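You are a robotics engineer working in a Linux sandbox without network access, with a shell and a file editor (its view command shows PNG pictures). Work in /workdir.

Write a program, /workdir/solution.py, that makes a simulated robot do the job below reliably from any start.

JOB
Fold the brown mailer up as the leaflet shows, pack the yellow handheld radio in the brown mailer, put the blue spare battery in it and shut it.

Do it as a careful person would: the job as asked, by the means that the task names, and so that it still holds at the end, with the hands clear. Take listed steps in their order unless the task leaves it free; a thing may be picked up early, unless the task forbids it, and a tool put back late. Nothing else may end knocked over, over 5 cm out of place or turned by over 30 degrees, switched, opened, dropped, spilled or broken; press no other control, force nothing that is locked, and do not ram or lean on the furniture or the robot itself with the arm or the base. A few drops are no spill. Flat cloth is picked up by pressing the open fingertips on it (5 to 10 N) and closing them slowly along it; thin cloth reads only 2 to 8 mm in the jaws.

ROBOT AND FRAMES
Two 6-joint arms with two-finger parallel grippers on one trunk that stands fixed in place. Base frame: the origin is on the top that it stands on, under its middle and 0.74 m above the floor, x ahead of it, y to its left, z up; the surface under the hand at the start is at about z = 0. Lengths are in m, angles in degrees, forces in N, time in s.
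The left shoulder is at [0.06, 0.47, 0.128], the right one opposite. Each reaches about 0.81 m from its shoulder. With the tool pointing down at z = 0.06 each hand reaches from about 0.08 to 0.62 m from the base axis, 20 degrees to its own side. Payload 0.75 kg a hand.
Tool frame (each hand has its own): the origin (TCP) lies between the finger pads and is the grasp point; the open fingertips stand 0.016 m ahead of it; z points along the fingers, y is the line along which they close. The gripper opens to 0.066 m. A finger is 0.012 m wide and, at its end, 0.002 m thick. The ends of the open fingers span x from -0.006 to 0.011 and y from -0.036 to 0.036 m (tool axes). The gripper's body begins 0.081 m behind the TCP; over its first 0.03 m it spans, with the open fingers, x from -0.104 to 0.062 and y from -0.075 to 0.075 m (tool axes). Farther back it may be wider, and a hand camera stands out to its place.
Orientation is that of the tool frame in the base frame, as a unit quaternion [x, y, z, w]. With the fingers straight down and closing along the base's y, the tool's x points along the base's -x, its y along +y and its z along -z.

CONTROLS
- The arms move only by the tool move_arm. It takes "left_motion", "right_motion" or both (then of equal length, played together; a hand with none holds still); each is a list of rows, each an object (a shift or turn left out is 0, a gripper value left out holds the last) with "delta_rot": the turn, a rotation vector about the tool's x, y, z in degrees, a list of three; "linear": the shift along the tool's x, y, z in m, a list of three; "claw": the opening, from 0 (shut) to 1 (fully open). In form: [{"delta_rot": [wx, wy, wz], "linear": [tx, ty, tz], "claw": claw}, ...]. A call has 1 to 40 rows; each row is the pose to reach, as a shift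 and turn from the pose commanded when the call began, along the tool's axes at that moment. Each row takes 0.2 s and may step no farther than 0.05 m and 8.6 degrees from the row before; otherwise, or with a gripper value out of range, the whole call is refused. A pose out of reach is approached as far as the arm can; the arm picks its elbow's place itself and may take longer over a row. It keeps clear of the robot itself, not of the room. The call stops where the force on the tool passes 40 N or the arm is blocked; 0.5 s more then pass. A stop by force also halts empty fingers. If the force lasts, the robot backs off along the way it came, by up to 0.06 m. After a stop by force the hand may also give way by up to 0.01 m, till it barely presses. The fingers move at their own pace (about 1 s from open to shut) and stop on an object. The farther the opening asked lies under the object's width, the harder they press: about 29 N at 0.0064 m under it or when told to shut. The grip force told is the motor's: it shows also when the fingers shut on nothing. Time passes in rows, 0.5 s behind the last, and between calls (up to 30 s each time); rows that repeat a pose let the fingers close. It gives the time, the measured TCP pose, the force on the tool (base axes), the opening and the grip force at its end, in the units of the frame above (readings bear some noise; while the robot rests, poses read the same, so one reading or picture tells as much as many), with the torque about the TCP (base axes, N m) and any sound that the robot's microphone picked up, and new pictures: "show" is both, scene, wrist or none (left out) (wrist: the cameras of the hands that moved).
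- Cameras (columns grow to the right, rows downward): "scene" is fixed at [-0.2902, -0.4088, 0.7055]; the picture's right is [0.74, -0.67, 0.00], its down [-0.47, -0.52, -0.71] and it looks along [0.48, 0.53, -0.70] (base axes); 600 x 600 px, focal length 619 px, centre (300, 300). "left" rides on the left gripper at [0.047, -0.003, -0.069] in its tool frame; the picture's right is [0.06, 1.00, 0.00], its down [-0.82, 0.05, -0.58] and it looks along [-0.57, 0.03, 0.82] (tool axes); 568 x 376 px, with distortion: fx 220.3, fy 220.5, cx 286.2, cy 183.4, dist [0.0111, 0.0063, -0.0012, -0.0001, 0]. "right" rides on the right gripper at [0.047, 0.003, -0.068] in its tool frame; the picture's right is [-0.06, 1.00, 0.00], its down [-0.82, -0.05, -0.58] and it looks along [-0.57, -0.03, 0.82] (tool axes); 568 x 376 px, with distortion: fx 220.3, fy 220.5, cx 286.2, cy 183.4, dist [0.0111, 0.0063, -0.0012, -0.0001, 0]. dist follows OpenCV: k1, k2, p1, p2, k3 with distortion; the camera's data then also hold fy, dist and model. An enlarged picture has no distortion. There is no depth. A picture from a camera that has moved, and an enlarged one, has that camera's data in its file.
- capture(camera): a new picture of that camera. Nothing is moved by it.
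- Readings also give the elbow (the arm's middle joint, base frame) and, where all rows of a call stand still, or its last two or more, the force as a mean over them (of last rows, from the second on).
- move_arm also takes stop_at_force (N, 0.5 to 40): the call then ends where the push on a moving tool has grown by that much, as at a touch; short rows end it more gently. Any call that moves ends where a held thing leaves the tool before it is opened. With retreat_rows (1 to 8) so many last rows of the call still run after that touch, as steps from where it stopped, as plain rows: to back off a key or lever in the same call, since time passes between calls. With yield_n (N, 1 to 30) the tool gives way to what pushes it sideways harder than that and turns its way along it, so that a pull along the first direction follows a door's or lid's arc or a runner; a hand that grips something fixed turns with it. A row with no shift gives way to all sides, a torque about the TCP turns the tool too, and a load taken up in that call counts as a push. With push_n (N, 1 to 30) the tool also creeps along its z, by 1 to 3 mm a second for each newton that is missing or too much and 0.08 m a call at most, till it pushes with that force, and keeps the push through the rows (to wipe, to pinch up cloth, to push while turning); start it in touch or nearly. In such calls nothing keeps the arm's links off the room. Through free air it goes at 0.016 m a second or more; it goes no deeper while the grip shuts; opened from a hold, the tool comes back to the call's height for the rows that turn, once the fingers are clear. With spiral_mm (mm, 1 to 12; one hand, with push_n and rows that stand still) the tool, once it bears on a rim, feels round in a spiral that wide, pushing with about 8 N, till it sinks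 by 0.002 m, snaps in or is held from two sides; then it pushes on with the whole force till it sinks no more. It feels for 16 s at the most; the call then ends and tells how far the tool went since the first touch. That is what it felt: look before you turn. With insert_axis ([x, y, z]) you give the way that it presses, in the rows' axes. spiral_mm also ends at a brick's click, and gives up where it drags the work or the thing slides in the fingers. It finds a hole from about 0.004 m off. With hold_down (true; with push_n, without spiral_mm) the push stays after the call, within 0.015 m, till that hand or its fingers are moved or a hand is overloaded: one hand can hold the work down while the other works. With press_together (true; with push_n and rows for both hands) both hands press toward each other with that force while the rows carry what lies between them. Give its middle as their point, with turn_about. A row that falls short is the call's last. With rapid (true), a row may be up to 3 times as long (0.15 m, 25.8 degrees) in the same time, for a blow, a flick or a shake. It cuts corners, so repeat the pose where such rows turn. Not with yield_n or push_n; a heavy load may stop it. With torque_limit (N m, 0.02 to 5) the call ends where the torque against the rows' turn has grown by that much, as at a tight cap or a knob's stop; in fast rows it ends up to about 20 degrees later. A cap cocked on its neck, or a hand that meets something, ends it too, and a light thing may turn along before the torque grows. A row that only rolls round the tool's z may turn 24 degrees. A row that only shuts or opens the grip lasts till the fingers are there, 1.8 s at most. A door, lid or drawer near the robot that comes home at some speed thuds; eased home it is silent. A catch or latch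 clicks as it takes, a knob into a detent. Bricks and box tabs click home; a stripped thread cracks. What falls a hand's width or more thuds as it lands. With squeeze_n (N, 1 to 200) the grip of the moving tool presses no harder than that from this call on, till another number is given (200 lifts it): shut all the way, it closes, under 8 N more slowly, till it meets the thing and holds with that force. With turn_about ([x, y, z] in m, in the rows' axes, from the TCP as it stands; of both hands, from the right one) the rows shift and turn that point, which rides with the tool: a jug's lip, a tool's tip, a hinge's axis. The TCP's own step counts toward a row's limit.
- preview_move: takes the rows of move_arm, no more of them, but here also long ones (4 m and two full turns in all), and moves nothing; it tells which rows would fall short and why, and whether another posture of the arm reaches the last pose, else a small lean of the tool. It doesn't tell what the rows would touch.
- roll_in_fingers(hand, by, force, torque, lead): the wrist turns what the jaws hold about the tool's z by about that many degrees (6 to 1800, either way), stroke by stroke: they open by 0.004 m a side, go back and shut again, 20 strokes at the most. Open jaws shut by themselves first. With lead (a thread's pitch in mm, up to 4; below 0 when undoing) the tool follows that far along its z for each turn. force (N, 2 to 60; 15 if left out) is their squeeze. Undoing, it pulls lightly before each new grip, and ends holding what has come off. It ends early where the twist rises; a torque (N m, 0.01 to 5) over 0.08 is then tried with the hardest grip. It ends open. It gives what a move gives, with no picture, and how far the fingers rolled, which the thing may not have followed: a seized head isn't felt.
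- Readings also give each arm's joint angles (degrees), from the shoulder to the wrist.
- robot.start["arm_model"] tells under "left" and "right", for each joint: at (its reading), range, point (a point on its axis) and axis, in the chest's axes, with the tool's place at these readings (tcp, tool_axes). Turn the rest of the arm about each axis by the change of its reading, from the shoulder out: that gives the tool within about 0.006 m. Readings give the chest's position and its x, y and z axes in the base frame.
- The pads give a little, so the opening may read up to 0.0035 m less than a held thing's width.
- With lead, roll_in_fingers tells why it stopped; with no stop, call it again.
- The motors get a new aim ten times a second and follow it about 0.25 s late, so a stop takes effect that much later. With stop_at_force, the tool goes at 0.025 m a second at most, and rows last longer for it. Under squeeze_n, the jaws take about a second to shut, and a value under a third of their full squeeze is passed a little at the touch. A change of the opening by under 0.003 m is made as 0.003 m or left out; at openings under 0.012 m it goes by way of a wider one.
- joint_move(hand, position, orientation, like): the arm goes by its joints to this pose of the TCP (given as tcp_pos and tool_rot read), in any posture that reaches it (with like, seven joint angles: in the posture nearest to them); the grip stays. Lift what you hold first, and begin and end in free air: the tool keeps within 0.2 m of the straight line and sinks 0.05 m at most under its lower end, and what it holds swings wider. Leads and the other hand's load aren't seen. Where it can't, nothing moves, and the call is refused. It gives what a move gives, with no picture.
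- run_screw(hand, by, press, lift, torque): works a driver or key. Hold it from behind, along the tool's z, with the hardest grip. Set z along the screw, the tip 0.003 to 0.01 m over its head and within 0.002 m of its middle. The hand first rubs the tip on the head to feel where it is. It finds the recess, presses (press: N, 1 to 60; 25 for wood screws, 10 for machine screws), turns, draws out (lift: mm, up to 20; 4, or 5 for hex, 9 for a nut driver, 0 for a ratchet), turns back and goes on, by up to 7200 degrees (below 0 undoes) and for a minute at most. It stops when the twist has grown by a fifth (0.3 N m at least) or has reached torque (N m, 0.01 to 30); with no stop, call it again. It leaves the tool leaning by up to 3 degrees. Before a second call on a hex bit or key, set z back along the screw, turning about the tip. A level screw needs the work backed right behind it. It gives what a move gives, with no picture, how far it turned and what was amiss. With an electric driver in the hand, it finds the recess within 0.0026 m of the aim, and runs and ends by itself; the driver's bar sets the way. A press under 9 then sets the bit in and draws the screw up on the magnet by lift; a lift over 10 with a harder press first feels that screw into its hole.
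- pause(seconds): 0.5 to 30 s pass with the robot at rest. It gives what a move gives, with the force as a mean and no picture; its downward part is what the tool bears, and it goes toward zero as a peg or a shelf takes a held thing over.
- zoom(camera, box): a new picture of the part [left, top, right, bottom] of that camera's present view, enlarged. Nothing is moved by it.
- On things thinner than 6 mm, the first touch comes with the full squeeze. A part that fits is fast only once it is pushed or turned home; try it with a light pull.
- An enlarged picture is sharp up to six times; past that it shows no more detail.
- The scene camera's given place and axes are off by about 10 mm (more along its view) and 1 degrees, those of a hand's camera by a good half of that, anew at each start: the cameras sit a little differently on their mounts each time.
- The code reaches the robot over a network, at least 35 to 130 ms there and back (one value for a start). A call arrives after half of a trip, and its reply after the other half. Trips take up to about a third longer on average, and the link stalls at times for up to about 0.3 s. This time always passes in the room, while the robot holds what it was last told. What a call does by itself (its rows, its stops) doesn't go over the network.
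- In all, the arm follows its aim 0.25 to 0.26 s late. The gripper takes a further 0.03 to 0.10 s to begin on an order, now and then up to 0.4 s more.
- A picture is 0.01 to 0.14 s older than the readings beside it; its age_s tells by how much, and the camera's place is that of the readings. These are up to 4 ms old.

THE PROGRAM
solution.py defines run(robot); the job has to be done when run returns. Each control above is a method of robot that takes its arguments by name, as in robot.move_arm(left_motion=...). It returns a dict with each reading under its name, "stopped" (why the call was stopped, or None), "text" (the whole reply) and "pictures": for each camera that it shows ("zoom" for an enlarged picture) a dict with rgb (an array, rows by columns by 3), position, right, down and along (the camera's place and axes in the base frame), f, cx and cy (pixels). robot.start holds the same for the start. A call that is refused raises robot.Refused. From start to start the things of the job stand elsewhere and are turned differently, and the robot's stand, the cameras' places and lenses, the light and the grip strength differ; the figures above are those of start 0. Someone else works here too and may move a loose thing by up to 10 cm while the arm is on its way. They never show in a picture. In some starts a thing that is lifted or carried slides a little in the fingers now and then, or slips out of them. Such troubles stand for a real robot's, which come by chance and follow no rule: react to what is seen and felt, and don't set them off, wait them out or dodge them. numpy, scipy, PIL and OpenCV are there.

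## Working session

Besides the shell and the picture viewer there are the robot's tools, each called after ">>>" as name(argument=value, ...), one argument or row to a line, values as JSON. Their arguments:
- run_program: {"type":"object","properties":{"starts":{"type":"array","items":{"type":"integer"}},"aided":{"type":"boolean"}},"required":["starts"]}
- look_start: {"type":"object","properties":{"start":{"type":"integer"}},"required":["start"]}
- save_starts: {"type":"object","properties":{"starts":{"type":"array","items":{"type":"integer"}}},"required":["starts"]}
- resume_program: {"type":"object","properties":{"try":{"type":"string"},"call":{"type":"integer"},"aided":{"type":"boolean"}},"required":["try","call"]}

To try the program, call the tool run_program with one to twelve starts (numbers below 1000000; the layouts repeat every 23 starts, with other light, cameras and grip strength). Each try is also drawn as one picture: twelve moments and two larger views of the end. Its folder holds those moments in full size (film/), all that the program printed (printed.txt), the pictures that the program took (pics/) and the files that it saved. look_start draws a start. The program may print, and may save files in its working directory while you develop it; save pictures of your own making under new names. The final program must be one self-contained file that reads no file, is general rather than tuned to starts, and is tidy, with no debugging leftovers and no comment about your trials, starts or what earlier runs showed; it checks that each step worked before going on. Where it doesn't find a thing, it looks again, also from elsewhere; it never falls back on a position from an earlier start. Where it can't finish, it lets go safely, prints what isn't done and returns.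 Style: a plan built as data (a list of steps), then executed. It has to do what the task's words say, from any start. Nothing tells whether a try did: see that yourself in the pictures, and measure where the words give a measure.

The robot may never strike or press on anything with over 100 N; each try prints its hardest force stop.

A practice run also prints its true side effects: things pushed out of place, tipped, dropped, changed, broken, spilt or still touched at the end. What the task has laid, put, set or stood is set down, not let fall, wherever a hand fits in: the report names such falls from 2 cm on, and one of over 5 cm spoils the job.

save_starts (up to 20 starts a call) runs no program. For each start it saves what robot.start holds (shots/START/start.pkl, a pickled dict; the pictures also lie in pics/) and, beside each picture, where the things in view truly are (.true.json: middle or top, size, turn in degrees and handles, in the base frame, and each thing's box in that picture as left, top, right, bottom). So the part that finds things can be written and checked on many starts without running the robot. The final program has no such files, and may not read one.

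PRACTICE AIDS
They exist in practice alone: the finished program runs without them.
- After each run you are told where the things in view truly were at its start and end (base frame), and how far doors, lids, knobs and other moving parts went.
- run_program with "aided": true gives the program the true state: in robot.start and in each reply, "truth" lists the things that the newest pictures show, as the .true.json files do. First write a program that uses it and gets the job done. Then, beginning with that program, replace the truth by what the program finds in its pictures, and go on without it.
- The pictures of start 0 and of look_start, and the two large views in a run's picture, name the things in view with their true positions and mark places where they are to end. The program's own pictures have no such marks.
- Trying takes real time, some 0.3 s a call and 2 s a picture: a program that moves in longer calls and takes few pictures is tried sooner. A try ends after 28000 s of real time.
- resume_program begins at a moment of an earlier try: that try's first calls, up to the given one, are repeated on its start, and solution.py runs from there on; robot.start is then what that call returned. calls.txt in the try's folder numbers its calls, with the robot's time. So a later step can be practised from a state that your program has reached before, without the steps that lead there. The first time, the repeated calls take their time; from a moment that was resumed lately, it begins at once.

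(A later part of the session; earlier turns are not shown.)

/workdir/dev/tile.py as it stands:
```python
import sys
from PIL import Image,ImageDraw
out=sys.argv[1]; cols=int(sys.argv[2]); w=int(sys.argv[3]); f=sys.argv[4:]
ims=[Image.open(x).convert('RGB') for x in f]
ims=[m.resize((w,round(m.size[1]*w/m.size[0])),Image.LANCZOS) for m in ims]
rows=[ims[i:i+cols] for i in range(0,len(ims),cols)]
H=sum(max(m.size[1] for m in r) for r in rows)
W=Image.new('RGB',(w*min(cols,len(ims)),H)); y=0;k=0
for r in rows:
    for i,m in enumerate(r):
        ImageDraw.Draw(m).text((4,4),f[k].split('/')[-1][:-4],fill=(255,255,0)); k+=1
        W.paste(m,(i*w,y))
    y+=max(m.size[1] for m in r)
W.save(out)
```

```bash
cd /workdir && cat src/30_vision.py dev/devtools.py dev/dry.py dev/build.py dev/e13.py dev/e12.py dev/e11.py dev/probe.py
```

```text
# ---------------------------------------------------------------- pictures

class View:
    """A picture, the calibrated place of its camera, and its colours relative to the green table top."""

    def __init__(self, picture, arm=None, mount=None):
        self.rgb = np.asarray(picture["rgb"])
        self.lens = {key: picture[key] for key in ("f", "fy", "cx", "cy", "dist") if key in picture}
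        self.arm, self.mount = arm, arm.mount if arm else mount
        self.p = 1e3 * np.array(picture["position"], float)
        self.R = Rotation.from_matrix(np.c_[picture["right"], picture["down"], picture["along"]]).as_matrix()
        if arm:
            self.q = arm.q.copy()
            p, R = arm.chain(self.q)[:2]
            self.p, self.R = R.T @ (self.p - p), R.T @ self.R
        smooth = cv2.GaussianBlur(self.rgb.astype(np.float32), (0, 0), 0.7) + 3
        self.light = smooth.mean(2)
        red, green = np.log(smooth[..., 0] / smooth[..., 1]), np.log(smooth[..., 1] / smooth[..., 2])
        top = (red < -0.06) & (green > 0) & (green - red > 0.2) & (self.light > 35)
        cast = (np.median(red[top]), np.median(green[top])) if top.sum() > 1000 else (-0.18, 0.15)
        self.red, self.green = red - cast[0], green - cast[1]
        self.table = (self.red < 0.1) & (np.abs(self.green) < 0.13) & (self.light > 22)
        self.card = (self.red > 0.25) & (self.red < 0.6) & (self.green > 0.04) & (self.green < 0.42) & (self.light > 25)
        self.brown = smooth[..., 0] * np.exp(-cast[0] - 0.18) - 0.5 * (smooth[..., 1] + smooth[..., 2])

    def camera(self):
        p, R = self.p + self.R @ self.mount[:3], self.R @ spin(self.mount[3:])
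        if self.arm:
            tcp, tool = self.arm.chain(self.q + self.arm.zero)[:2]
            p, R = tcp + tool @ p, tool @ R
        return p, R

    def project(self, points, camera=None):
        """Pixel positions of base-frame points; those behind the camera come far outside the picture."""
        p, R = camera or self.camera()
        local = (points - p) @ R
        depth = np.maximum(local[..., 2], 1.0)
        x, y = local[..., 0] / depth, local[..., 1] / depth
        k1, k2, p1, p2, k3 = self.lens.get("dist", np.zeros(5))
        r2 = np.minimum(x * x + y * y, 4)
        gain = 1 + r2 * (k1 + r2 * (k2 + r2 * k3))
        x, y = x * gain + 2 * p1 * x * y + p2 * (r2 + 2 * x * x), y * gain + p1 * (r2 + 2 * y * y) + 2 * p2 * x * y
        pixels = np.stack([self.lens["cx"] + self.lens["f"] * x,
                           self.lens["cy"] + self.lens.get("fy", self.lens["f"]) * y], -1)
        return np.where(local[..., 2:] > 20, pixels, -1e4)

    def holds(self, pixels, margin=0):
        height, width = self.light.shape
        return (pixels > margin).all(-1) & (pixels[..., 0] < width - margin) & (pixels[..., 1] < height - margin)

    @staticmethod
    def sample(image, pixels):
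        return map_coordinates(image.astype(np.float32), [pixels[..., 1] - 0.5, pixels[..., 0] - 0.5], order=1)


class Edges:
    """The mailer's edges that a view should show against the table, and where it does show them."""

    def __init__(self, view, mailer, reach):
        self.view, self.mailer = view, mailer
        camera = view.camera()
        turns, shifts = (part[EDGE_OWNERS] for part in mailer.frames())
        placed = lambda flat: np.einsum("nij,nj->ni", turns, flat) + shifts
        rays = camera[0] - placed(EDGE_POINTS)
        facing = np.einsum("ni,ni->n", turns[:, :, 2], rays) / np.linalg.norm(rays, axis=1)
        flat = EDGE_POINTS + np.sign(facing)[:, None] * EZ * CARD / 2
        pixels = view.project(placed(flat), camera)
        outward = view.project(placed(flat + EDGE_NORMALS), camera) - pixels
        normals = view.project(placed(flat + np.cross(EDGE_NORMALS, EZ)), camera) - pixels
        normals = normals[:, ::-1] * (1, -1) / (np.linalg.norm(normals, axis=1, keepdims=True) + 1e-9)
        scale = (normals * outward).sum(1)
        normals *= np.sign(scale)[:, None]
        keep = np.flatnonzero(view.holds(pixels, 5) & (np.abs(facing) > 0.15))
        meets = lambda mm: mailer.range_along(camera[0], placed(flat + mm * EDGE_NORMALS)[keep] - camera[0])
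        keep = keep[(meets(-0.5) > 0.99) & np.isinf(meets(3.5))]
        narrow = np.isfinite(meets(9))
        if reach > 8:
            keep, narrow = keep[~narrow], narrow[~narrow]
        self.expected = len(keep)
        shift, found = self.search(pixels[keep], normals[keep], reach, narrow)
        keep = keep[found]
        self.flat, self.owners, self.normals = flat[keep], EDGE_OWNERS[keep], normals[keep]
        self.seen = pixels[keep] + shift[found, None] * self.normals

    def search(self, pixels, normals, reach, narrow):
        """Along each normal, the nearest good step from card to something else."""
        steps = np.arange(-reach - 10, reach + 10.01, 0.5)
        lines = pixels[:, None] + steps[None, :, None] * normals[:, None]
        total = lambda image: np.pad(np.cumsum(self.view.sample(image, lines), 1), ((0, 0), (1, 0)))
        card, table, brown = total(self.view.card), total(self.view.table), self.view.sample(self.view.brown, lines)
        k = np.arange(20, len(steps) - 20)
        drop = (brown[:, k - 1] - brown[:, k + 1]) * self.view.holds(lines[:, k], 3)
        on_card = (card[:, k - 2] - card[:, k - 10]) / 8 > 0.7
        on_table = ((table[:, k + 20] - table[:, k + 3]) / 17 > 0.35) | (narrow[:, None] & (drop > 3))
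        score = drop * on_card * on_table * (1 - 0.5 * np.abs(steps[k]) / reach)
        rows, best = np.arange(len(pixels)), score.argmax(1)
        found = (score[rows, best] > 1) & (best > 0) & (best < len(k) - 1)
        best = np.clip(best, 1, len(k) - 2)
        a, b, c = drop[rows, best - 1], drop[rows, best], drop[rows, best + 1]
        return steps[k][best] + 0.5 * np.clip(0.5 * (a - c) / (a - 2 * b + c - 1e-6), -1, 1), found

    def misfit(self, frames=None):
        turns, shifts = frames or self.mailer.frames()
        points = np.einsum("nij,nj->ni", turns[self.owners], self.flat) + shifts[self.owners]
        return ((self.view.project(points) - self.seen) * self.normals).sum(1)

    def agreeing(self):
        return np.abs(self.misfit()) < 1.5


def fit(views, mailer, unknowns, reaches, centres=None):
    """Adjust the unknowns, given as (array, index, spread), till the mailer's edges lie where the views show them."""
    get = lambda: np.array([array[index] for array, index, _ in unknowns])
    spread = np.array([s for _, _, s in unknowns], float)
    centres = get() if centres is None else centres

    def misfit(values):
        for (array, index, _), value in zip(unknowns, values):
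            array[index] = value
        frames = mailer.frames()
        return np.concatenate([e.misfit(frames) for e in edges])

    for reach in reaches:
        edges = [Edges(view, mailer, reach) for view in views]
        values = get()
        base = misfit(values)
        J = np.array([(misfit(values + 0.01 * e) - base) / 0.01 for e in np.eye(len(values))]).T
        step = np.zeros(len(values))
        for _ in range(5):
            weight = 1 / (1 + ((base + J @ step) / (0.15 * reach)) ** 2) / (0.4 * reach) ** 2
            information = J.T @ (J * weight[:, None]) + np.diag(spread ** -2)
            step = -np.linalg.solve(information, J.T @ (weight * base) + (values - centres) / spread ** 2)
        misfit(values + step)
    return edges, np.sqrt(np.diag(np.linalg.inv(information)))


def loose(array, spreads):
    return [(array, index, spread) for index, spread in enumerate(spreads)]


def search_blank(views, turns):
    """The place at which the flat blank best covers the card that the views show."""
    cell, half = 4.0, 85
    grid = np.stack([*np.meshgrid(np.arange(-400, 800, cell), np.arange(-500, 700, cell)), np.full((300, 300), CARD)], -1)
    evidence = np.zeros(grid.shape[:2], np.float32)
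    for view in views:
        evidence += view.sample(1.0 * view.card - view.table, view.project(grid))
    best = (-np.inf, None)
    for turn in turns:
        shape = np.zeros((2 * half + 1, 2 * half + 1), np.uint8)
        for panel in PANELS.values():
            corners = np.array(panel[3]) @ spin(turn * EZ)[:2, :2].T / cell + half
            cv2.fillPoly(shape, [np.round(16 * corners).astype(np.int32)], 1, shift=4)
        pattern = 2 * shape.astype(np.float32) - cv2.dilate(shape, np.ones((11, 11), np.uint8))
        _, score, _, (column, row) = cv2.minMaxLoc(cv2.matchTemplate(evidence, pattern, cv2.TM_CCORR))
        if score > best[0]:
            best = score, vec(*grid[row + half, column + half, :2], turn)
    return best[1]

# ---- development only
import pickle, base64, zlib, time
np.set_printoptions(precision=1,suppress=True,linewidth=200)
class Dev:
    n=0; T={}; scene=None; saved=[]
_call=Rig.call
def _devcall(self,control,**a):
    r=_call(self,control,**a); Dev.n+=1; Dev.t=r.get('time_s',getattr(Dev,'t',0))
    for t in r.get('truth',[]) or []:
        if t['name'].startswith('brown mailer'): t['n']=Dev.n
        Dev.T[t['name'].replace('brown mailer ','')]=t
    extra=[l for l in r['text'].split('\n') if not l.startswith(('time_s','left_','right_','chest','left joints','right joints','stops so far'))]
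    if extra and control in('move_arm','joint_move'): print('   !!',Dev.n,extra)
    return r
Rig.call=_devcall
def short(k): return k.replace('left ','L').replace('right ','R').replace(' wall','').replace(' flap','').replace('lid wing','wing').replace('back ear','be').replace('front ear','fe').replace('wall ','')
def angles(tag=''):
    m=Dev.T.get('brown mailer')
    if m: print('   >',tag,' '.join(f"{short(k)}={t['now']:.0f}{'' if t.get('n',0)>=Dev.n-2 else '?'}" for k,t in sorted(Dev.T.items()) if 'now' in t and abs(t['now'])>0.9),[round(x*1e3) for x in m['centre']],m['yaw'],'tilt',m['tilt'])
def checkpoint(name,obj):
    rig=obj.rig; rb=rig.robot; rig.robot=None
    open(f'ck_{name}.pkl','wb').write(pickle.dumps((Dev.n,flat(obj)))); rig.robot=rb; print('== checkpoint',name,'call',Dev.n,'t',Dev.t)
def flat(o):
    if type(o).__module__==Rig.__module__: return ('@obj',type(o).__name__,flat(o.__dict__))
    if isinstance(o,dict): return {k:flat(v) for k,v in o.items()}
    if isinstance(o,list): return [flat(v) for v in o]
    return o
def unflat(o):
    if isinstance(o,tuple) and len(o)==3 and isinstance(o[0],str) and o[0]=='@obj':
        x=object.__new__(globals()[o[1]]); x.__dict__.update(unflat(o[2])); return x
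    if isinstance(o,dict): return {k:unflat(v) for k,v in o.items()}
    if isinstance(o,list): return [unflat(v) for v in o]
    return o
def restore(robot,cls=None):
    n,o=pickle.loads(zlib.decompress(base64.b64decode(STATE))); o=unflat(o); o.rig.robot=robot; o.arms=o.rig.arms; Dev.n=n; o.__class__=[v for v in globals().values() if isinstance(v,type) and issubclass(v,Cell)][-1]
    return o
def say(c,tag,hs=HANDS):
    o=f"{tag}"
    for h in hs:
        a=c.arms[h]; p=a.point(a.goal.at)
        o+=f" | {h[0]} tip{c.mailer.local(p)} err{c.mailer.R.T@(p-a.goal.p-a.goal.R@a.goal.at)} F{c.mailer.R.T@a.force} w{a.width:.1f}"
    print(o)
def zoom(c,X,half):
    v=Dev.scene=Dev.scene or c.view('scene'); px=v.project(X); p,R=v.camera(); h=min(299,half*v.lens['f']/((X-p)@R[:,2]))
    px=np.clip(px,h,600-h); return c.view('scene',[px[0]-h,px[1]-h,px[0]+h,px[1]+h])
def truth_place(c):
    loc={'lid':(171.3,0),'tuck flap':(252.5,0),'back wall':(86.5,0)}
    m=Dev.T['brown mailer']; return vec(m['centre'][0]*1e3,m['centre'][1]*1e3,m['yaw']+90)
DRY=False
def look(c,tag,panels=(),cams=('left','right','scene'),slack=5,keep=True):
    was=c.mailer.place.copy(); wf=c.mailer.folds.copy(); e,s=c.locate(cams,panels,slack); m=c.mailer
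    print('  look',tag,was,'->',m.place,' '.join(f"{short(n)}={m[n]:.0f}±{s[2+NAMES.index(n)]:.0f}" for n in panels),[(int(x.agreeing().sum()),x.expected) for x in e]); angles()
    if not keep: m.place[:]=was; m.folds[:]=wf
"""dry.py [-v]: run solution.py kinematically from its STATE; prints joint ranges and clearances per move"""
import sys,pickle
from scipy.spatial import cKDTree
exec(open('/workdir/solution.py').read())
def box(lo,hi,s=8):
    g=np.stack(np.meshgrid(*[np.linspace(a,b,max(2,int((b-a)/s)+1)) for a,b in zip(lo,hi)]),-1).reshape(-1,3)
    return g[((g==np.array(lo))|(g==np.array(hi))).any(1)]
PARTS={'rail':box((-22,-75,-111),(22,75,-81)),'mount':box((-104,-25,-125),(0,25,-81)),'cam':box((25,-25,-111),(65,25,-62)),'wrist':box((-35,-35,-225),(35,35,-111),12)}
def cloud(arm,q,claw):
    p,R,pts,_=arm.chain(q+arm.zero); F=[]
    for d in range(18,98,6):
        w=min(28,6+d*.34); t=min(27,2+d*.36)
        for s in(1,-1): F+=[(x,s*(33*claw+y),16-d) for x in np.linspace(-w,w,7) for y in(0,t)]
    C={k:v@R.T+p for k,v in {**PARTS,'finger':np.array(F)}.items()}
    C['arm']=np.array([pts[2]+(pts[4]-pts[2])*k+o for k in np.linspace(0,1,12) for o in np.vstack([np.eye(3),-np.eye(3)])*30])
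    return C
G=np.stack(np.meshgrid(np.arange(-120,283,4.),np.arange(-228,229,4.)),-1).reshape(-1,2)
PP=[(lambda g:np.c_[g,np.full(len(g),1.5)])(G[inside(G,p[3])]) for p in PANELS.values()]
OWN=np.concatenate([[i]*len(p) for i,p in enumerate(PP)])
class Mock:
    def __getattr__(s,k):
        def f(**a):
            if k=='pause': Dev.t+=a['seconds']
            return {'text':'','stopped':None}
        return f
VERB='-v' in sys.argv; last={}
def play(self,aims,**o):
    import inspect
    who=[f.function for f in inspect.stack()[1:5] if f.function not in('move','swing','<module>','<lambda>','w','_t','_f','_l')][:2]
    m=CELL[0].mailer; n=len(next(iter(aims.values()))); best={}; now=np.r_[m.place,m.folds]; was=last.get('m',now); last['m']=now
    Q={h:np.array(LOG[h][-n:] if len(LOG[h])>=n else LOG[h]+LOG[h][-1:]*(n-len(LOG[h]))) if LOG[h] else None for h in aims}
    for i in range(n):
        t=Mailer(); x=was+(now-was)*(i+1)/n if not o.get('rapid') else now; t.place,t.folds=x[:3],x[3:]
        tree=cKDTree(np.vstack([p@R.T+s for p,R,s in zip(PP,*t.frames())]))
        C={h:cloud(a,Q[h][i] if Q.get(h) is not None else a.goal_q,aims[h][i][1] if h in aims else a.goal.claw) for h,a in self.arms.items()}
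        A={h:np.vstack(list(c.values())) for h,c in C.items()}
        d={'hands':cKDTree(A['left']).query(A['right'],distance_upper_bound=99)[0].min()}
        for h,c in C.items():
            d[h[0]+'.post']=np.hypot(A[h][:,0]+.08*A[h][:,2],A[h][:,1]).min()-25; d[h[0]+'.table']=min(v[:,2].min() for k,v in c.items() if k!='finger'); d[h[0]+'.leaflet']=np.where(A[h][:,1]>-190,.85*(np.interp(A[h][:,1],(-135,0,100,300),(392,433,434,402))-A[h][:,0]+.66*A[h][:,2]),99).min()
            d[h[0]+'.base']=np.where(A[h][:,2]<150,np.hypot(A[h][:,0]-60,np.abs(A[h][:,1])-470)-60,99).min()
            for k,v in c.items():
                dd,ii=tree.query(v,distance_upper_bound=12)
                for j in np.flatnonzero(dd<(4 if k=='finger' else 9)):
                    if k=='finger' and NAMES[OWN[ii[j]]]=='front' and (aims[h][i][1] if h in aims else self.arms[h].goal.claw)<.05: continue
                    if h in HELD and NAMES[OWN[ii[j]]] in HELD[h]: continue
                    key=f"{h[0]}.{k}/{short(NAMES[OWN[ii[j]]])}"; d[key]=min(d.get(key,99),dd[j]-1.5)
        for k,v in d.items(): best[k]=min(best.get(k,99),v)
    bad={k:round(v) for k,v in best.items() if v<15}
    for h in aims:
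        a=self.arms[h]; R=np.array([a.aim]+[r[0] for r in aims[h]]); P=[a.chain(q)[:2] for q in R]; k=3 if o.get('rapid') else 1
        if max(np.linalg.norm(b[0]-c[0]) for b,c in zip(P,P[1:]))>48*k or max(np.linalg.norm(turn_of(b[1].T@c[1])) for b,c in zip(P,P[1:]))>8.4*k: pass
        if R[:,4].min()<20: bad[h[0]+'.wristangle']=round(R[:,4].min())
        if R[:,2].min()<25 or R[:,2].max()>160: bad[h[0]+'.elbow']=(round(R[:,2].min()),round(R[:,2].max()))
        if np.abs(R[:,5]).max()>165: bad[h[0]+'.rotate']=round(np.abs(R[:,5]).max())
        if np.abs(np.diff(R,axis=0)).max()>16: bad[h[0]+'.jstep']=round(np.abs(np.diff(R,axis=0)).max())
        a.aim=R[-1]; a.q=a.goal_q.copy(); a.width=66*a.goal.claw
    for h in LOG: LOG[h].clear()
    Dev.t+=.2*n+.6
    if VERB or bad: print(f'  {Dev.t:.0f}s',*who,n,str(bad).replace("'",""),*([f"{h[0]}{self.arms[h].q.round().astype(int)}" for h in aims] if VERB else []))
LOG={h:[] for h in HANDS}; _af=Arm.aim_for
def af(self,way,q): LOG[self.name].append(q); return _af(self,way,q)
Arm.aim_for=af; CELL=[]; _res=restore
def restore(r): CELL.append(_res(r)); return CELL[0]
Dev.t=0; HELD={}
def wrap(name,f):
    g=getattr(Folder,name)
    def w(self,*a,**k): return f(lambda:g(self,*a,**k),*a)
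    w.__name__=name; setattr(Folder,name,w)
def _t(go,h,*a): HELD[h]=('lid','tuck',h+' wing'); go()
def _f(go,h,*a): HELD[h]=('front',); go()
def _l(go,h,*a): go(); HELD.pop(h,None)
wrap('take_lid',_t); wrap('take_front',_f); wrap('let_go',_l)
Rig.play=play; Cell.view=lambda *a,**k:None; Cell.locate=lambda *a,**k:None; say=lambda c,t,h=0:None; checkpoint=lambda *a:None; zoom=lambda *a:None; look=lambda *a,**k:None; angles=lambda *a:None; DRY=True
run(Mock()); print('time',round(Dev.t))
#!/usr/bin/env python3
"""build.py exp.py [checkpoint.pkl] : development solution"""
import sys,glob,base64,zlib,pickle
src=''.join(open(f).read() for f in sorted(glob.glob('/workdir/src/[0-8]*.py')))
src+=open('/workdir/dev/devtools.py').read()
if len(sys.argv)>2:
    raw=open(sys.argv[2],'rb').read(); print('resume: try',sys.argv[2].split('/')[-2],'call',pickle.loads(raw)[0])
    src+='\nSTATE=%r\n'%base64.b64encode(zlib.compress(raw)).decode()
else: src+='\nSTATE=None\n'
src+=open(sys.argv[1]).read()
compile(src,'solution.py','exec')
open('/workdir/solution.py','w').write(src)
def run(robot):
    c=restore(robot)
    c.break_back(); c.take_front('left'); c.raise_back(); c.rig.swing({'right':[c.tip((130,-220,170),0,10,-25)]})
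    c.slide(['left'],vec(215,138,0)); checkpoint('back',c)
    c.fold_ear('right','back'); c.fold_ear('right','front')
    c.let_go('left'); c.retire(); look(c,'ears',['front','back','lid']); c.take_front('right'); checkpoint('ear2',c); c.fold_ear('left','back'); c.fold_ear('left','front')
    c.let_go('right'); c.retire(); look(c,'ears',['front','back','lid']); c.take_front('left'); checkpoint('ear4',c)
    c.lift_side('right'); c.roll_side('right'); checkpoint('roll',c)
    c.let_go('left'); c.take_lid('left'); c.steer_back('left',((80,54,1,1),(91,56,2.5,3))); checkpoint('up',c); c.lock_side('right')
def run(robot):
    c=restore(robot)
    c.mailer['front']=145; c.rig.move({'left':[c.pinch_front('left',a,(0,0,-5)) for a in (130,145)]},rest=1); c.rig.call('pause',seconds=5)
    c.mailer['front']=118; c.rig.move({'left':[c.pinch_front('left',118)]})
    c.lift_lid(); c.slide(['left'],vec(165,180,-15)); c.mailer['front']=84; c.rig.move({'left':[c.pinch_front('left',84)]}); c.let_go('left')
    c.press_floor(); c.take_lid('right'); checkpoint('lid',c); c.break_back(); c.take_front('left'); c.raise_back()
    c.slide(HANDS,vec(202,138,0)); checkpoint('back',c)
    c.let_go('left'); c.fold_ear('left','back'); checkpoint('ear1',c)
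    c.take_front('left'); c.steer_back('right',((76,52,0,0),)); c.let_go('right',.4,100); c.fold_ear('right','front')
    c.let_go('left'); c.retire(['left']); c.take_front('right'); c.fold_ear('left','front'); checkpoint('ear3',c)
    c.take_lid('left'); c.steer_back('left',((80,43,1,10),)); c.let_go('right'); c.fold_ear('right','back')
    c.steer_back('left',((91,52,2,10),)); checkpoint('ear4',c)
    if DRY: c.lift_side('right'); c.roll_side('right')
def run(robot):
    c=restore(robot); self=c
    for a in (139,146):
        c.mailer['front']=a
        c.rig.move({'left':[c.pinch_front('left',a,(0,0,-5))]},rest=2); say(c,f'front {a}',['left']); c.view('left'); angles()
    c.rig.call('pause',seconds=6); c.view('left'); angles()
    c.mailer['front']=118; c.rig.move({'left':[c.pinch_front('left',118)]})
    c.lift_lid(); c.slide('left',vec(165,180,-15),115); c.take_lid(); checkpoint('lid',c)
    mailer, hinge = self.mailer, Hinge(HALF_U, 0, 0)
    def move(steps, **options):
        forces = [hinge.push(back, 3 + back / 45) + vec(0, 0, lift) for back, _, _, lift in steps]
        mailer["back"], mailer["lid"], mailer["front"] = steps[-1][0], steps[-1][1] - steps[-1][0], steps[-1][2]
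        self.rig.move({"right": [self.pinch_lid("right", back, lid, force) for (back, lid, _, _), force in zip(steps, forces)],
                       "left": [self.pinch_front("left", step[2], (-force[0] / 2, 0, -10)) for step, force in zip(steps, forces)]},
                      speed=70, **options)
        say(self, 'over'); self.view('scene'); angles()
    move(((15, 58, 115, 0), (35, 70, 112, -1), (55, 80, 105, -2), (75, 88, 95, -3)))
    move(((95, 88, 82, -3), (115, 84, 78, -3), (138, 80, 76, -4)), rest=1)
    move(((148, 80, 74, -5),), rest=1)
    move(((158, 80, 74, -6),), rest=1)
    self.rig.call("pause", seconds=6)
    mailer["back"], mailer["lid"], mailer["front"] = 88, -20, 82
    self.rig.move({"right": [self.pinch_lid("right", back, lid) for back, lid in ((135, 78), (115, 75), (100, 72), (88, 70))],
                   "left": [self.pinch_front("left", 85)]})
    way = self.pinch_lid("right", 88, 70, claw=0.4)
    self.rig.move({"right": [way, way.back(100)]}, speed=150)
    c.rig.swing({'right':[c.tip((130,-220,170),0,10,-25)]})
    c.slide('left',vec(215,138,0),85); c.let_go('left'); c.retire(); look(c,'back',['front','back','lid','tuck']); checkpoint('back',c)
exec(open('/workdir/solution.py').read())
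class Mock:
    pass
c=restore(Mock())
def q(h,w):
    try: return c.arms[h].posture(w).round().astype(int)
    except Failed as e: return 'X'
```

View /workdir/start0/pics/000_scene.png

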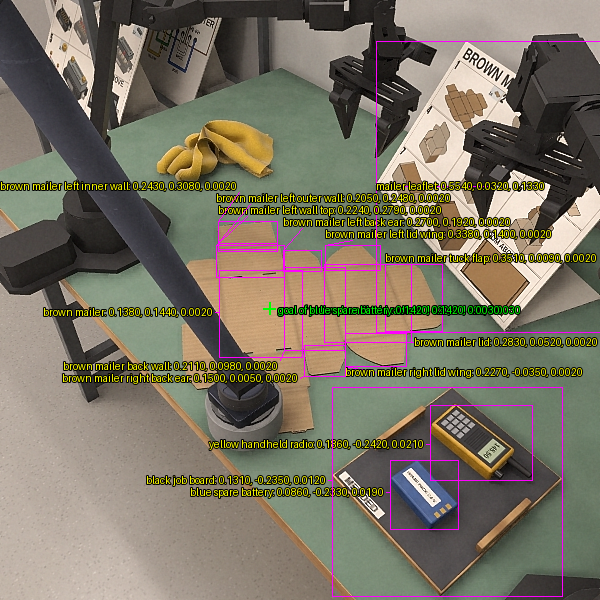

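```bash
cd /workdir && ls runs/030_start14 runs/030_start14/pics runs/026_start14 runs/026_start14/pics tmp; cat runs/030_start14/printed.txt
```

```text
runs/026_start14:
calls.txt
ck_side1.pkl
film
film.png
pics
printed.txt
solution.py

runs/026_start14/pics:
140_right.json
140_right.png
143_right.json
143_right.png
146_right.json
146_right.png
149_right.json
149_right.png
151_right.json
151_right.png
153_right.json
153_right.png
157_right.json
157_right.png
158_scene.json
158_scene.png

runs/030_start14:
calls.txt
ck_back.pkl
ck_ear2.pkl
ck_ear4.pkl
ck_roll.pkl
ck_up.pkl
film
film.png
pics
printed.txt
solution.py

runs/030_start14/pics:
099_scene.json
099_scene.png
101_scene.json
101_scene.png
107_scene.json
107_scene.png
111_scene.json
111_scene.png
118_right.json
118_right.png
120_right.json
120_right.png
126_right.json
126_right.png
128_right.json
128_right.png
134_left.json
134_left.png
135_right.json
135_right.png
136_scene.json
136_scene.png
141_left.json
141_left.png
144_left.json
144_left.png
150_left.json
150_left.png
152_left.json
152_left.png
158_left.json
158_left.png
159_right.json
159_right.png
160_scene.json
160_scene.png
169_right.json
169_right.png
171_right.json
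171_right.png
176_right.json
176_right.png
179_left.json
179_left.png
180_scene.json
180_scene.png
183_scene.json
183_scene.png
185_right.json
185_right.png
187_right.json
187_right.png
189_right.json
189_right.png

tmp:
a.png
leaf.png
loc.pkl
m0.png
m1.png
m2.png
m3.png
p.py
steered | l tip[36.6 42.1  4.3] err[-1.4  1.8  0.8] F[-4.9  2.2 25.6] w0.0 | r tip[ 94.  -42.1 120.6] err[-0.4 -0.1  0.3] F[ 7.8  2.3 -0.5] w2.7
   >  back=75 front=84 Lfe=-1 lid=-7 tuck=1 [168, 182, 2] -105.0 tilt 0
steered | l tip[36.6 41.9  4.3] err[-1.4  1.6  0.8] F[-4.1  1.9 25.4] w0.0 | r tip[130.1 -42.3 100.7] err[-2.  -0.3 -0.5] F[-1.3 -5.8  0.5] w2.0
   >  back=48 front=84 Lfe=-1 lid=10 tuck=1 [168, 182, 2] -105.0 tilt 0
front | l tip[-57.4  51.6  29.8] err[-1.8  1.6 -2.4] F[-4.3  5.5 11.6] w2.0
steered | l tip[-61.7  52.9  29.3] err[-1.3  2.9 -2.2] F[ 1.  -0.9  6.4] w2.0 | r tip[ 11.5 -42.3 106.7] err[-7.1 -0.3  1.1] F[ 2.9 -1.4  9.4] w2.3
   >  back=137 front=79 Lbe=-2 Lfe=-1 lid=-56 Rbe=-2 Rfe=-1 tuck=1 [165, 184, 2] -106.0 tilt 0
steered | l tip[-57.8  52.   29.7] err[-1.1  2.  -2.4] F[-4.7  4.  13.4] w2.0 | r tip[107.3 -43.2 113.6] err[-2.8 -1.2  0.8] F[-3.1 -4.6 -0.7] w2.0
   >  back=70 front=87 Lbe=-1 Lfe=-1? lid=-19 Rbe=-1 Rfe=-1 tuck=1 [165, 183, 3] -106.0 tilt 1
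== checkpoint back call 87 t 152.7
right back ear | r tip[  38.2 -122.5   26.2] err[ 2.6 -3.8 -3.5] F[ 1.8 -4.6 -4.4] w0.0
   >  back=95 front=87 Lbe=-1 Lfe=-1? lid=-19? Rbe=30 Rfe=-1 tuck=1? [217, 141, 4] -90.0 tilt 2
right back ear | l tip[-53.9  52.3  29.3] err[ 2.8  2.3 -2.7] F[ 1.1  6.3 11. ] w3.1 | r tip[ 45.7 -60.7  32.4] err[12.  -4.8  2.2] F[-2.8 -8.5  1.3] w0.0
   >  back=75 front=85 Lbe=-1 Lfe=-1? lid=-16 Rbe=119 Rfe=-1 Rinner=1 Rwing=91 Rtop=1 tuck=1? [227, 149, 2] -83.0 tilt 0
right front ear | r tip[ -30.1 -117.9   28.3] err[0.4 0.7 2.7] F[-2.6 -5.2  0.1] w0.0
   >  back=72 front=85 Lbe=-1 Lfe=-1 lid=-16? Rbe=68 Rfe=46 Rwing=51 Rtop=1 tuck=1? [222, 143, 2] -87.0 tilt 0
right front ear | l tip[-55.   51.3  29. ] err[ 1.7  1.3 -3.1] F[0.1 3.7 9.2] w2.0 | r tip[-34.  -54.   28.2] err[-5.4  1.9  2.3] F[-0.7 -6.6  0.7] w0.0
   >  back=69 front=85 Lbe=-1 Lfe=-1 lid=-16? Rbe=68 Rfe=170 Rwing=51 Rtop=1 tuck=1? [221, 142, 2] -88.0 tilt 0
  look ears [215. 138.   0.] -> [217.2 139.8   1.3] front=82±0 back=65±0 lid=-13±1 [(238, 400), (282, 441), (298, 431)]
   >  back=67? front=84? Lfe=-1 lid=-16? Rbe=68 Rfe=98 Rwing=46 tuck=1? [220, 141, 2] -89.0 tilt 0
front | r tip[-55.4 -50.6  36.1] err[ 0.2 -0.6  4. ] F[-2.  -5.5 14.1] w2.0
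== checkpoint ear2 call 108 t 190.2
left back ear | l tip[ 42.6 120.4  32. ] err[ 2.6  1.7 -0.1] F[ 5.7  3.3 -0.5] w0.0
   >  back=93 front=88 Lbe=33 Lfe=-1 Lwing=2 lid=-16? Rbe=68 Rfe=98 Rwing=46? tuck=1? [222, 141, 3] -89.0 tilt 2
left back ear | l tip[41.7 58.3 33.3] err[3.6 2.4 0.4] F[-1.8  4.7  1.2] w0.0 | r tip[-52.6 -51.1  35.8] err[ 3.  -1.1  3.7] F[-1.  -6.5 13.9] w2.7
   >  back=72 front=87 Lbe=124 Lfe=-1 Lwing=82 lid=-16 Rbe=68 Rfe=98 Rwing=46? tuck=1? [229, 136, 2] -93.0 tilt 0
   !! 117 ["left hand out of reach, approached as far as the arm can: row 1 (row 1: the arm would meet the robot's body; short by 0.012 m and 0.0 degrees)"]
left front ear | l tip[-76.4 134.4  34.7] err[-46.7  15.7   9.9] F[-0.3  0.   1.9] w0.0
   >  back=73 front=87 Lbe=72 Lfe=-1 Lwing=46? lid=-16? Rbe=68 Rfe=98 Rwing=46? tuck=1? [228, 138, 2] -92.0 tilt 0
left front ear | l tip[-81.8  76.3  27.5] err[-54.1  20.5   2.6] F[-1.3  3.6 -0.1] w0.0 | r tip[-52.7 -50.6  35.8] err[ 2.9 -0.6  3.7] F[-0.4 -3.6 12.6] w2.3
   >  back=73 front=87 Lbe=72 Lwing=46? lid=-16? Rbe=68 Rfe=98 Rwing=46? tuck=1? [228, 138, 2] -92.0 tilt 0
  look ears [217.2 139.8   1.3] -> [223.3 137.1  -0.8] front=82±0 back=72±0 lid=-14±1 [(138, 352), (167, 377), (283, 439)]
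   >  back=73? front=84? Lbe=72 Lwing=46 lid=-16 Rbe=68 Rfe=98 Rwing=46 tuck=1? [226, 139, 2] -91.0 tilt 0
front | l tip[-113.3   76.6   27.9] err[-57.7  26.6  -4.3] F[-2.1  3.7  0.1] w0.0
== checkpoint ear4 call 129 t 227.1
edge | l tip[-112.9   75.2   29.1] err[-57.3  25.2  -3. ] F[-0.6  0.7 -0.3] w0.0 | r tip[  -5.7 -218.3    2.6] err[-5.7  7.6  1.9] F[-0.9 -3.8 -0.6] w65.5
lifted | r tip[  -4.8 -214.5   38.6] err[-4.8  6.4  1. ] F[ 1.   0.6 -2.8] w65.5
   >  back=73? front=84 Lbe=72 Lwing=46? lid=-16? Rbe=68 Rfe=98 Rwing=46 tuck=1? [227, 149, 2] -92.0 tilt 0
up | l tip[-112.2   74.5   29.4] err[-56.6  24.5  -2.7] F[-1.4 -0.1  0.1] w0.0 | r tip[  -1.1 -122.2  123.8] err[-1.1 -0.5 -4. ] F[-2.5 -8.3 -2.6] w65.5
   >  back=72 front=84 Lbe=72 Lwing=46? lid=-16 Rbe=68 Rfe=98 Rwing=46 tuck=1? [227, 149, 2] -92.0 tilt 0
roll 215 | r tip[  2.4 -57.5  42.6] err[ 2.4 -5.1 -7.2] F[-2.4 -6.7  0.3] w44.1
   >  back=72 front=84 Lbe=72 Lwing=46? lid=-16 Rbe=68 Rfe=98 Rwing=46 tuck=1? [227, 149, 2] -92.0 tilt 0
== checkpoint roll call 141 t 248.0
  look lid [223.3 137.1  -0.8] -> [223.1 146.6  -2.3] back=70±1 lid=-10±2 tuck=-6±1 [(129, 271), (180, 400)]
   >  back=72 front=84 Lbe=72 Lwing=46 lid=-16 Rbe=68 Rfe=98 Rwing=46 tuck=1 [227, 149, 2] -92.0 tilt 0
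pinched | l tip[ 56.4  57.6 121.7] err[-51.7  15.6   5.8] F[1.5 0.5 1.8] w0.0
   >  back=65 front=84 Lbe=72 Lwing=44 lid=-19 Rbe=157 Rfe=94 Rwing=46 tuck=1 [176, 66, 30] -72.0 tilt 32
steered | l tip[ 30.2  55.5 119.4] err[-57.3  13.5   1.5] F[ 3.9 -0.9 -0.4] w0.0 | r tip[  3.8 -65.5  43.1] err[ 1.8 -3.5 -6.7] F[-0.9 -3.   0.7] w44.1
   >  back=65 front=84 Lbe=72 Lwing=44 lid=-19 Rbe=157 Rfe=94 Rwing=46 tuck=1 [176, 66, 30] -72.0 tilt 32
== checkpoint up call 148 t 260.6
roll 245 | r tip[  2.4 -65.6  30.5] err[ 2.4 -1.6  0.5] F[-1.8 -7.9  0.4] w29.6
   >  back=63 front=83 Lbe=72 Lwing=44 lid=-19 Rbe=157 Rfe=95 Rwing=46 tuck=1 [177, 81, 33] -72.0 tilt 35
roll 270 | r tip[  1.1 -81.4  25.9] err[1.1 0.4 4.4] F[-2.7 -8.3  0.1] w9.0
   >  back=62 front=83 Lbe=72 Lwing=44 lid=-19 Rbe=153 Rfe=95 Rwing=46 tuck=1 [178, 89, 35] -72.0 tilt 37
shut | l tip[ 29.2  55.6 119.3] err[-58.3  13.6   1.4] F[ 3.9 -1.2 -0.9] w0.0 | r tip[  0.9 -80.3  26. ] err[0.9 1.5 4.5] F[-1.1 -3.8  0.9] w0.0
   >  back=62 front=83 Lbe=72 Lwing=44 lid=-19 Rbe=156 Rfe=95 Rwing=46 tuck=1? [180, 89, 34] -72.0 tilt 37
```

```bash
cd /workdir && cat runs/026_start14/printed.txt; cat runs/025_start14/printed.txt; cat runs/024_start14/printed.txt; python3 dev/tile.py tmp/a.png 2 568 runs/026_start14/pics/146_right.png runs/026_start14/pics/151_right.png runs/026_start14/pics/157_right.png runs/026_start14/pics/158_scene.png
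```

```text
roll 130 | r tip[  1.1 -72.1  96.5] err[ 1.1 -2.7 -3.1] F[-2.3 -8.3  0.3] w0.0
   >  back=66 front=90 lid=-21 Rbe=91 Rfe=98 Rinner=12 Rwing=1 Router=91 Rtop=24 [217, 143, 2] -89.0 tilt 0
roll 180 | r tip[  1.2 -50.7  79.6] err[1.2 2.5 5.9] F[-1.1 -2.4  6.9] w46.4
   >  back=66 front=90 lid=-21 Rbe=96 Rfe=99 Rinner=13 Rwing=1 Router=91 Rtop=63 [218, 143, 2] -89.0 tilt 0
   !! 112 ['stopped in row 4 (right hand): the held thing left the tool; the commanded pose is now the measured one']
roll 240 | r tip[  4.1 -60.4  36.8] err[4.1 1.  3.8] F[-0.8 -3.4  4.1] w31.2
   >  back=66 front=90 lid=-21? Rbe=89 Rfe=96 Rinner=95 Rwing=1 Router=89 Rtop=53 [218, 144, 2] -89.0 tilt 0
roll 270 | r tip[  4.2 -75.1  32.4] err[ 4.2  6.7 10.9] F[-1.4 -4.3  5.1] w20.7
   >  back=66 front=90 lid=-21 Rbe=89 Rfe=92 Rinner=110 Rwing=1 Router=89 Rtop=50 [218, 144, 2] -89.0 tilt 0
shut | l tip[-54.1  52.4  30.3] err[-0.   1.4 -1.9] F[-0.8  0.4 -0.3] w2.0 | r tip[  4.  -75.1  32.5] err[ 4.   6.7 11. ] F[-1.3 -4.9  5.8] w20.7
   >  back=66 front=90 lid=-21 Rbe=89 Rfe=92 Rinner=112 Rwing=1 Router=89 Rtop=49 [218, 144, 2] -89.0 tilt 0
   >  back=65 front=90 Louter=2 Ltop=1 lid=-22? Rbe=85 Rfe=92 Rinner=63 Rwing=1 Router=50 Rtop=32 [218, 137, 9] -90.0 tilt 4
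== checkpoint side1 call 122 t 198.7
edge | l tip[-54.2  52.1  30.5] err[-0.1  1.  -1.7] F[-1.2  4.9  8. ] w2.0 | r tip[   0.5 -225.6    0.5] err[ 0.5  0.3 -0.2] F[ -1.1 -11.4   2.4] w65.9
lifted | r tip[   0.7 -219.4   35.2] err[ 0.7  1.6 -2.5] F[ 1.7 -5.4 -2.2] w65.9
   >  back=66 front=90 Rbe=85 Rfe=98 Rinner=10 Rwing=1 Router=5 Rtop=11 [217, 144, 2] -89.0 tilt 0
up | l tip[-54.2  52.2  30.5] err[-0.1  1.1 -1.7] F[-0.7  4.7  8.6] w2.0 | r tip[  -0.  -121.9  122.2] err[-0.  -0.2 -5.5] F[-1.9 -8.3 -2.6] w65.9
   >  back=66 front=90 Rbe=85 Rfe=98 Rinner=8 Rwing=1 Router=67 Rtop=13 [217, 144, 2] -89.0 tilt 0
   >  back=66 front=90 Rbe=85 Rfe=98 Rwing=1 Router=29 Rtop=5 [217, 143, 2] -89.0 tilt 0
== checkpoint lift call 106 t 179.0
roll 130 | l tip[-54.1  51.9  30.5] err[-0.   0.8 -1.7] F[1.5 2.6 7. ] w2.0 | r tip[  0.7 -72.1  96.7] err[ 0.7 -2.8 -2.9] F[-2.  -9.3 -0.9] w0.0
   >  back=66 front=90 Rbe=91 Rfe=98 Rinner=12 Rwing=1 Router=91 Rtop=24 [217, 143, 2] -89.0 tilt 0
roll 180 | l tip[-54.   51.9  30.5] err[ 0.1  0.8 -1.7] F[-0.6  4.2  7.5] w2.0 | r tip[  1.3 -51.3  80. ] err[1.3 1.9 6.3] F[-1.4 -4.3  7.4] w46.0
   >  back=66 front=90 Rbe=96 Rfe=99 Rinner=13 Rwing=1 Router=91 Rtop=63 [218, 143, 2] -89.0 tilt 0
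   !! 114 ['stopped in row 4 (right hand): the held thing left the tool; the commanded pose is now the measured one']
Traceback (most recent call last):
  File "solution.py", line 950, in run
    c.lift_side('right'); c.view('right'); angles(); checkpoint('lift',c); c.roll_side('right')
                                                                           ~~~~~~~~~~~^^^^^^^^^
  File "solution.py", line 887, in roll_side
    move(((90, 200, 35, 25, 0), (90, 220, 39, 18, 0), (90, 240, 42, 10, 0)))
    ~~~~^^^^^^^^^^^^^^^^^^^^^^^^^^^^^^^^^^^^^^^^^^^^^^^^^^^^^^^^^^^^^^^^^^^^
  File "solution.py", line 880, in move
    self.rig.move({hand: [finger(*step) for step in steps]}, speed=70, **options)
    ~~~~~~~~~~~~~^^^^^^^^^^^^^^^^^^^^^^^^^^^^^^^^^^^^^^^^^^^^^^^^^^^^^^^^^^^^^^^^
  File "solution.py", line 231, in move
    self.play({hand: rows + rows[-1:] * rest for hand, rows in aims.items()}, **options)
    ~~~~~~~~~^^^^^^^^^^^^^^^^^^^^^^^^^^^^^^^^^^^^^^^^^^^^^^^^^^^^^^^^^^^^^^^^^^^^^^^^^^^
  File "solution.py", line 282, in play
    raise Failed(f"a move was stopped: {reply['stopped']}")
<run_path>.Failed: a move was stopped: stopped in row 4 (right hand): the held thing left the tool; the commanded pose is now the measured one
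held | l tip[-55.1  51.5  30.7] err[-1.1  1.5 -1.4] F[-2.3  4.8 11.8] w2.0 | r tip[  -0.4 -154.3  172. ] err[-0.  0.  2.] F[-1.8 -3.3 -0.9] w65.9
   >  back=72 front=90 lid=-18 Rfe=-1 [215, 142, 2] -91.0 tilt 0
right back ear | l tip[-54.2  51.5  30.5] err[-0.2  1.5 -1.7] F[-1.2  4.9 10.3] w2.0 | r tip[ 37.1 -60.1  25.3] err[ 5.8 -0.9  3.3] F[-3.4 -7.1  1.2] w0.0
   >  back=68 front=90 lid=-21 Rbe=146 Rfe=-1 Rwing=1 [218, 144, 2] -89.0 tilt 0
   >  back=66 front=90 lid=-21 Rbe=85 Rfe=-1 Rwing=1? [218, 144, 2] -89.0 tilt 0
right front ear | l tip[-54.2  51.1  30.4] err[-0.2  1.1 -1.8] F[0.3 2.3 8.9] w2.0 | r tip[-32.7 -57.7  25.9] err[-3.4  1.5  3.9] F[ 0.  -7.5  0. ] w0.0
   >  back=66 front=90 lid=-21? Rbe=85 Rfe=168 Rwing=1? [217, 143, 2] -89.0 tilt 0
  look ears [214.3 142.3   0.4] -> [214.5 141.3   0.5] back=66±0 lid=-20±1 Rbe=86±1 Rfe=92±9 [(245, 408), (336, 560)]
   >  back=66 front=90 lid=-21? Rbe=85 Rfe=98 Rwing=1 [217, 143, 2] -89.0 tilt 0
== checkpoint ears1 call 97 t 167.2
```

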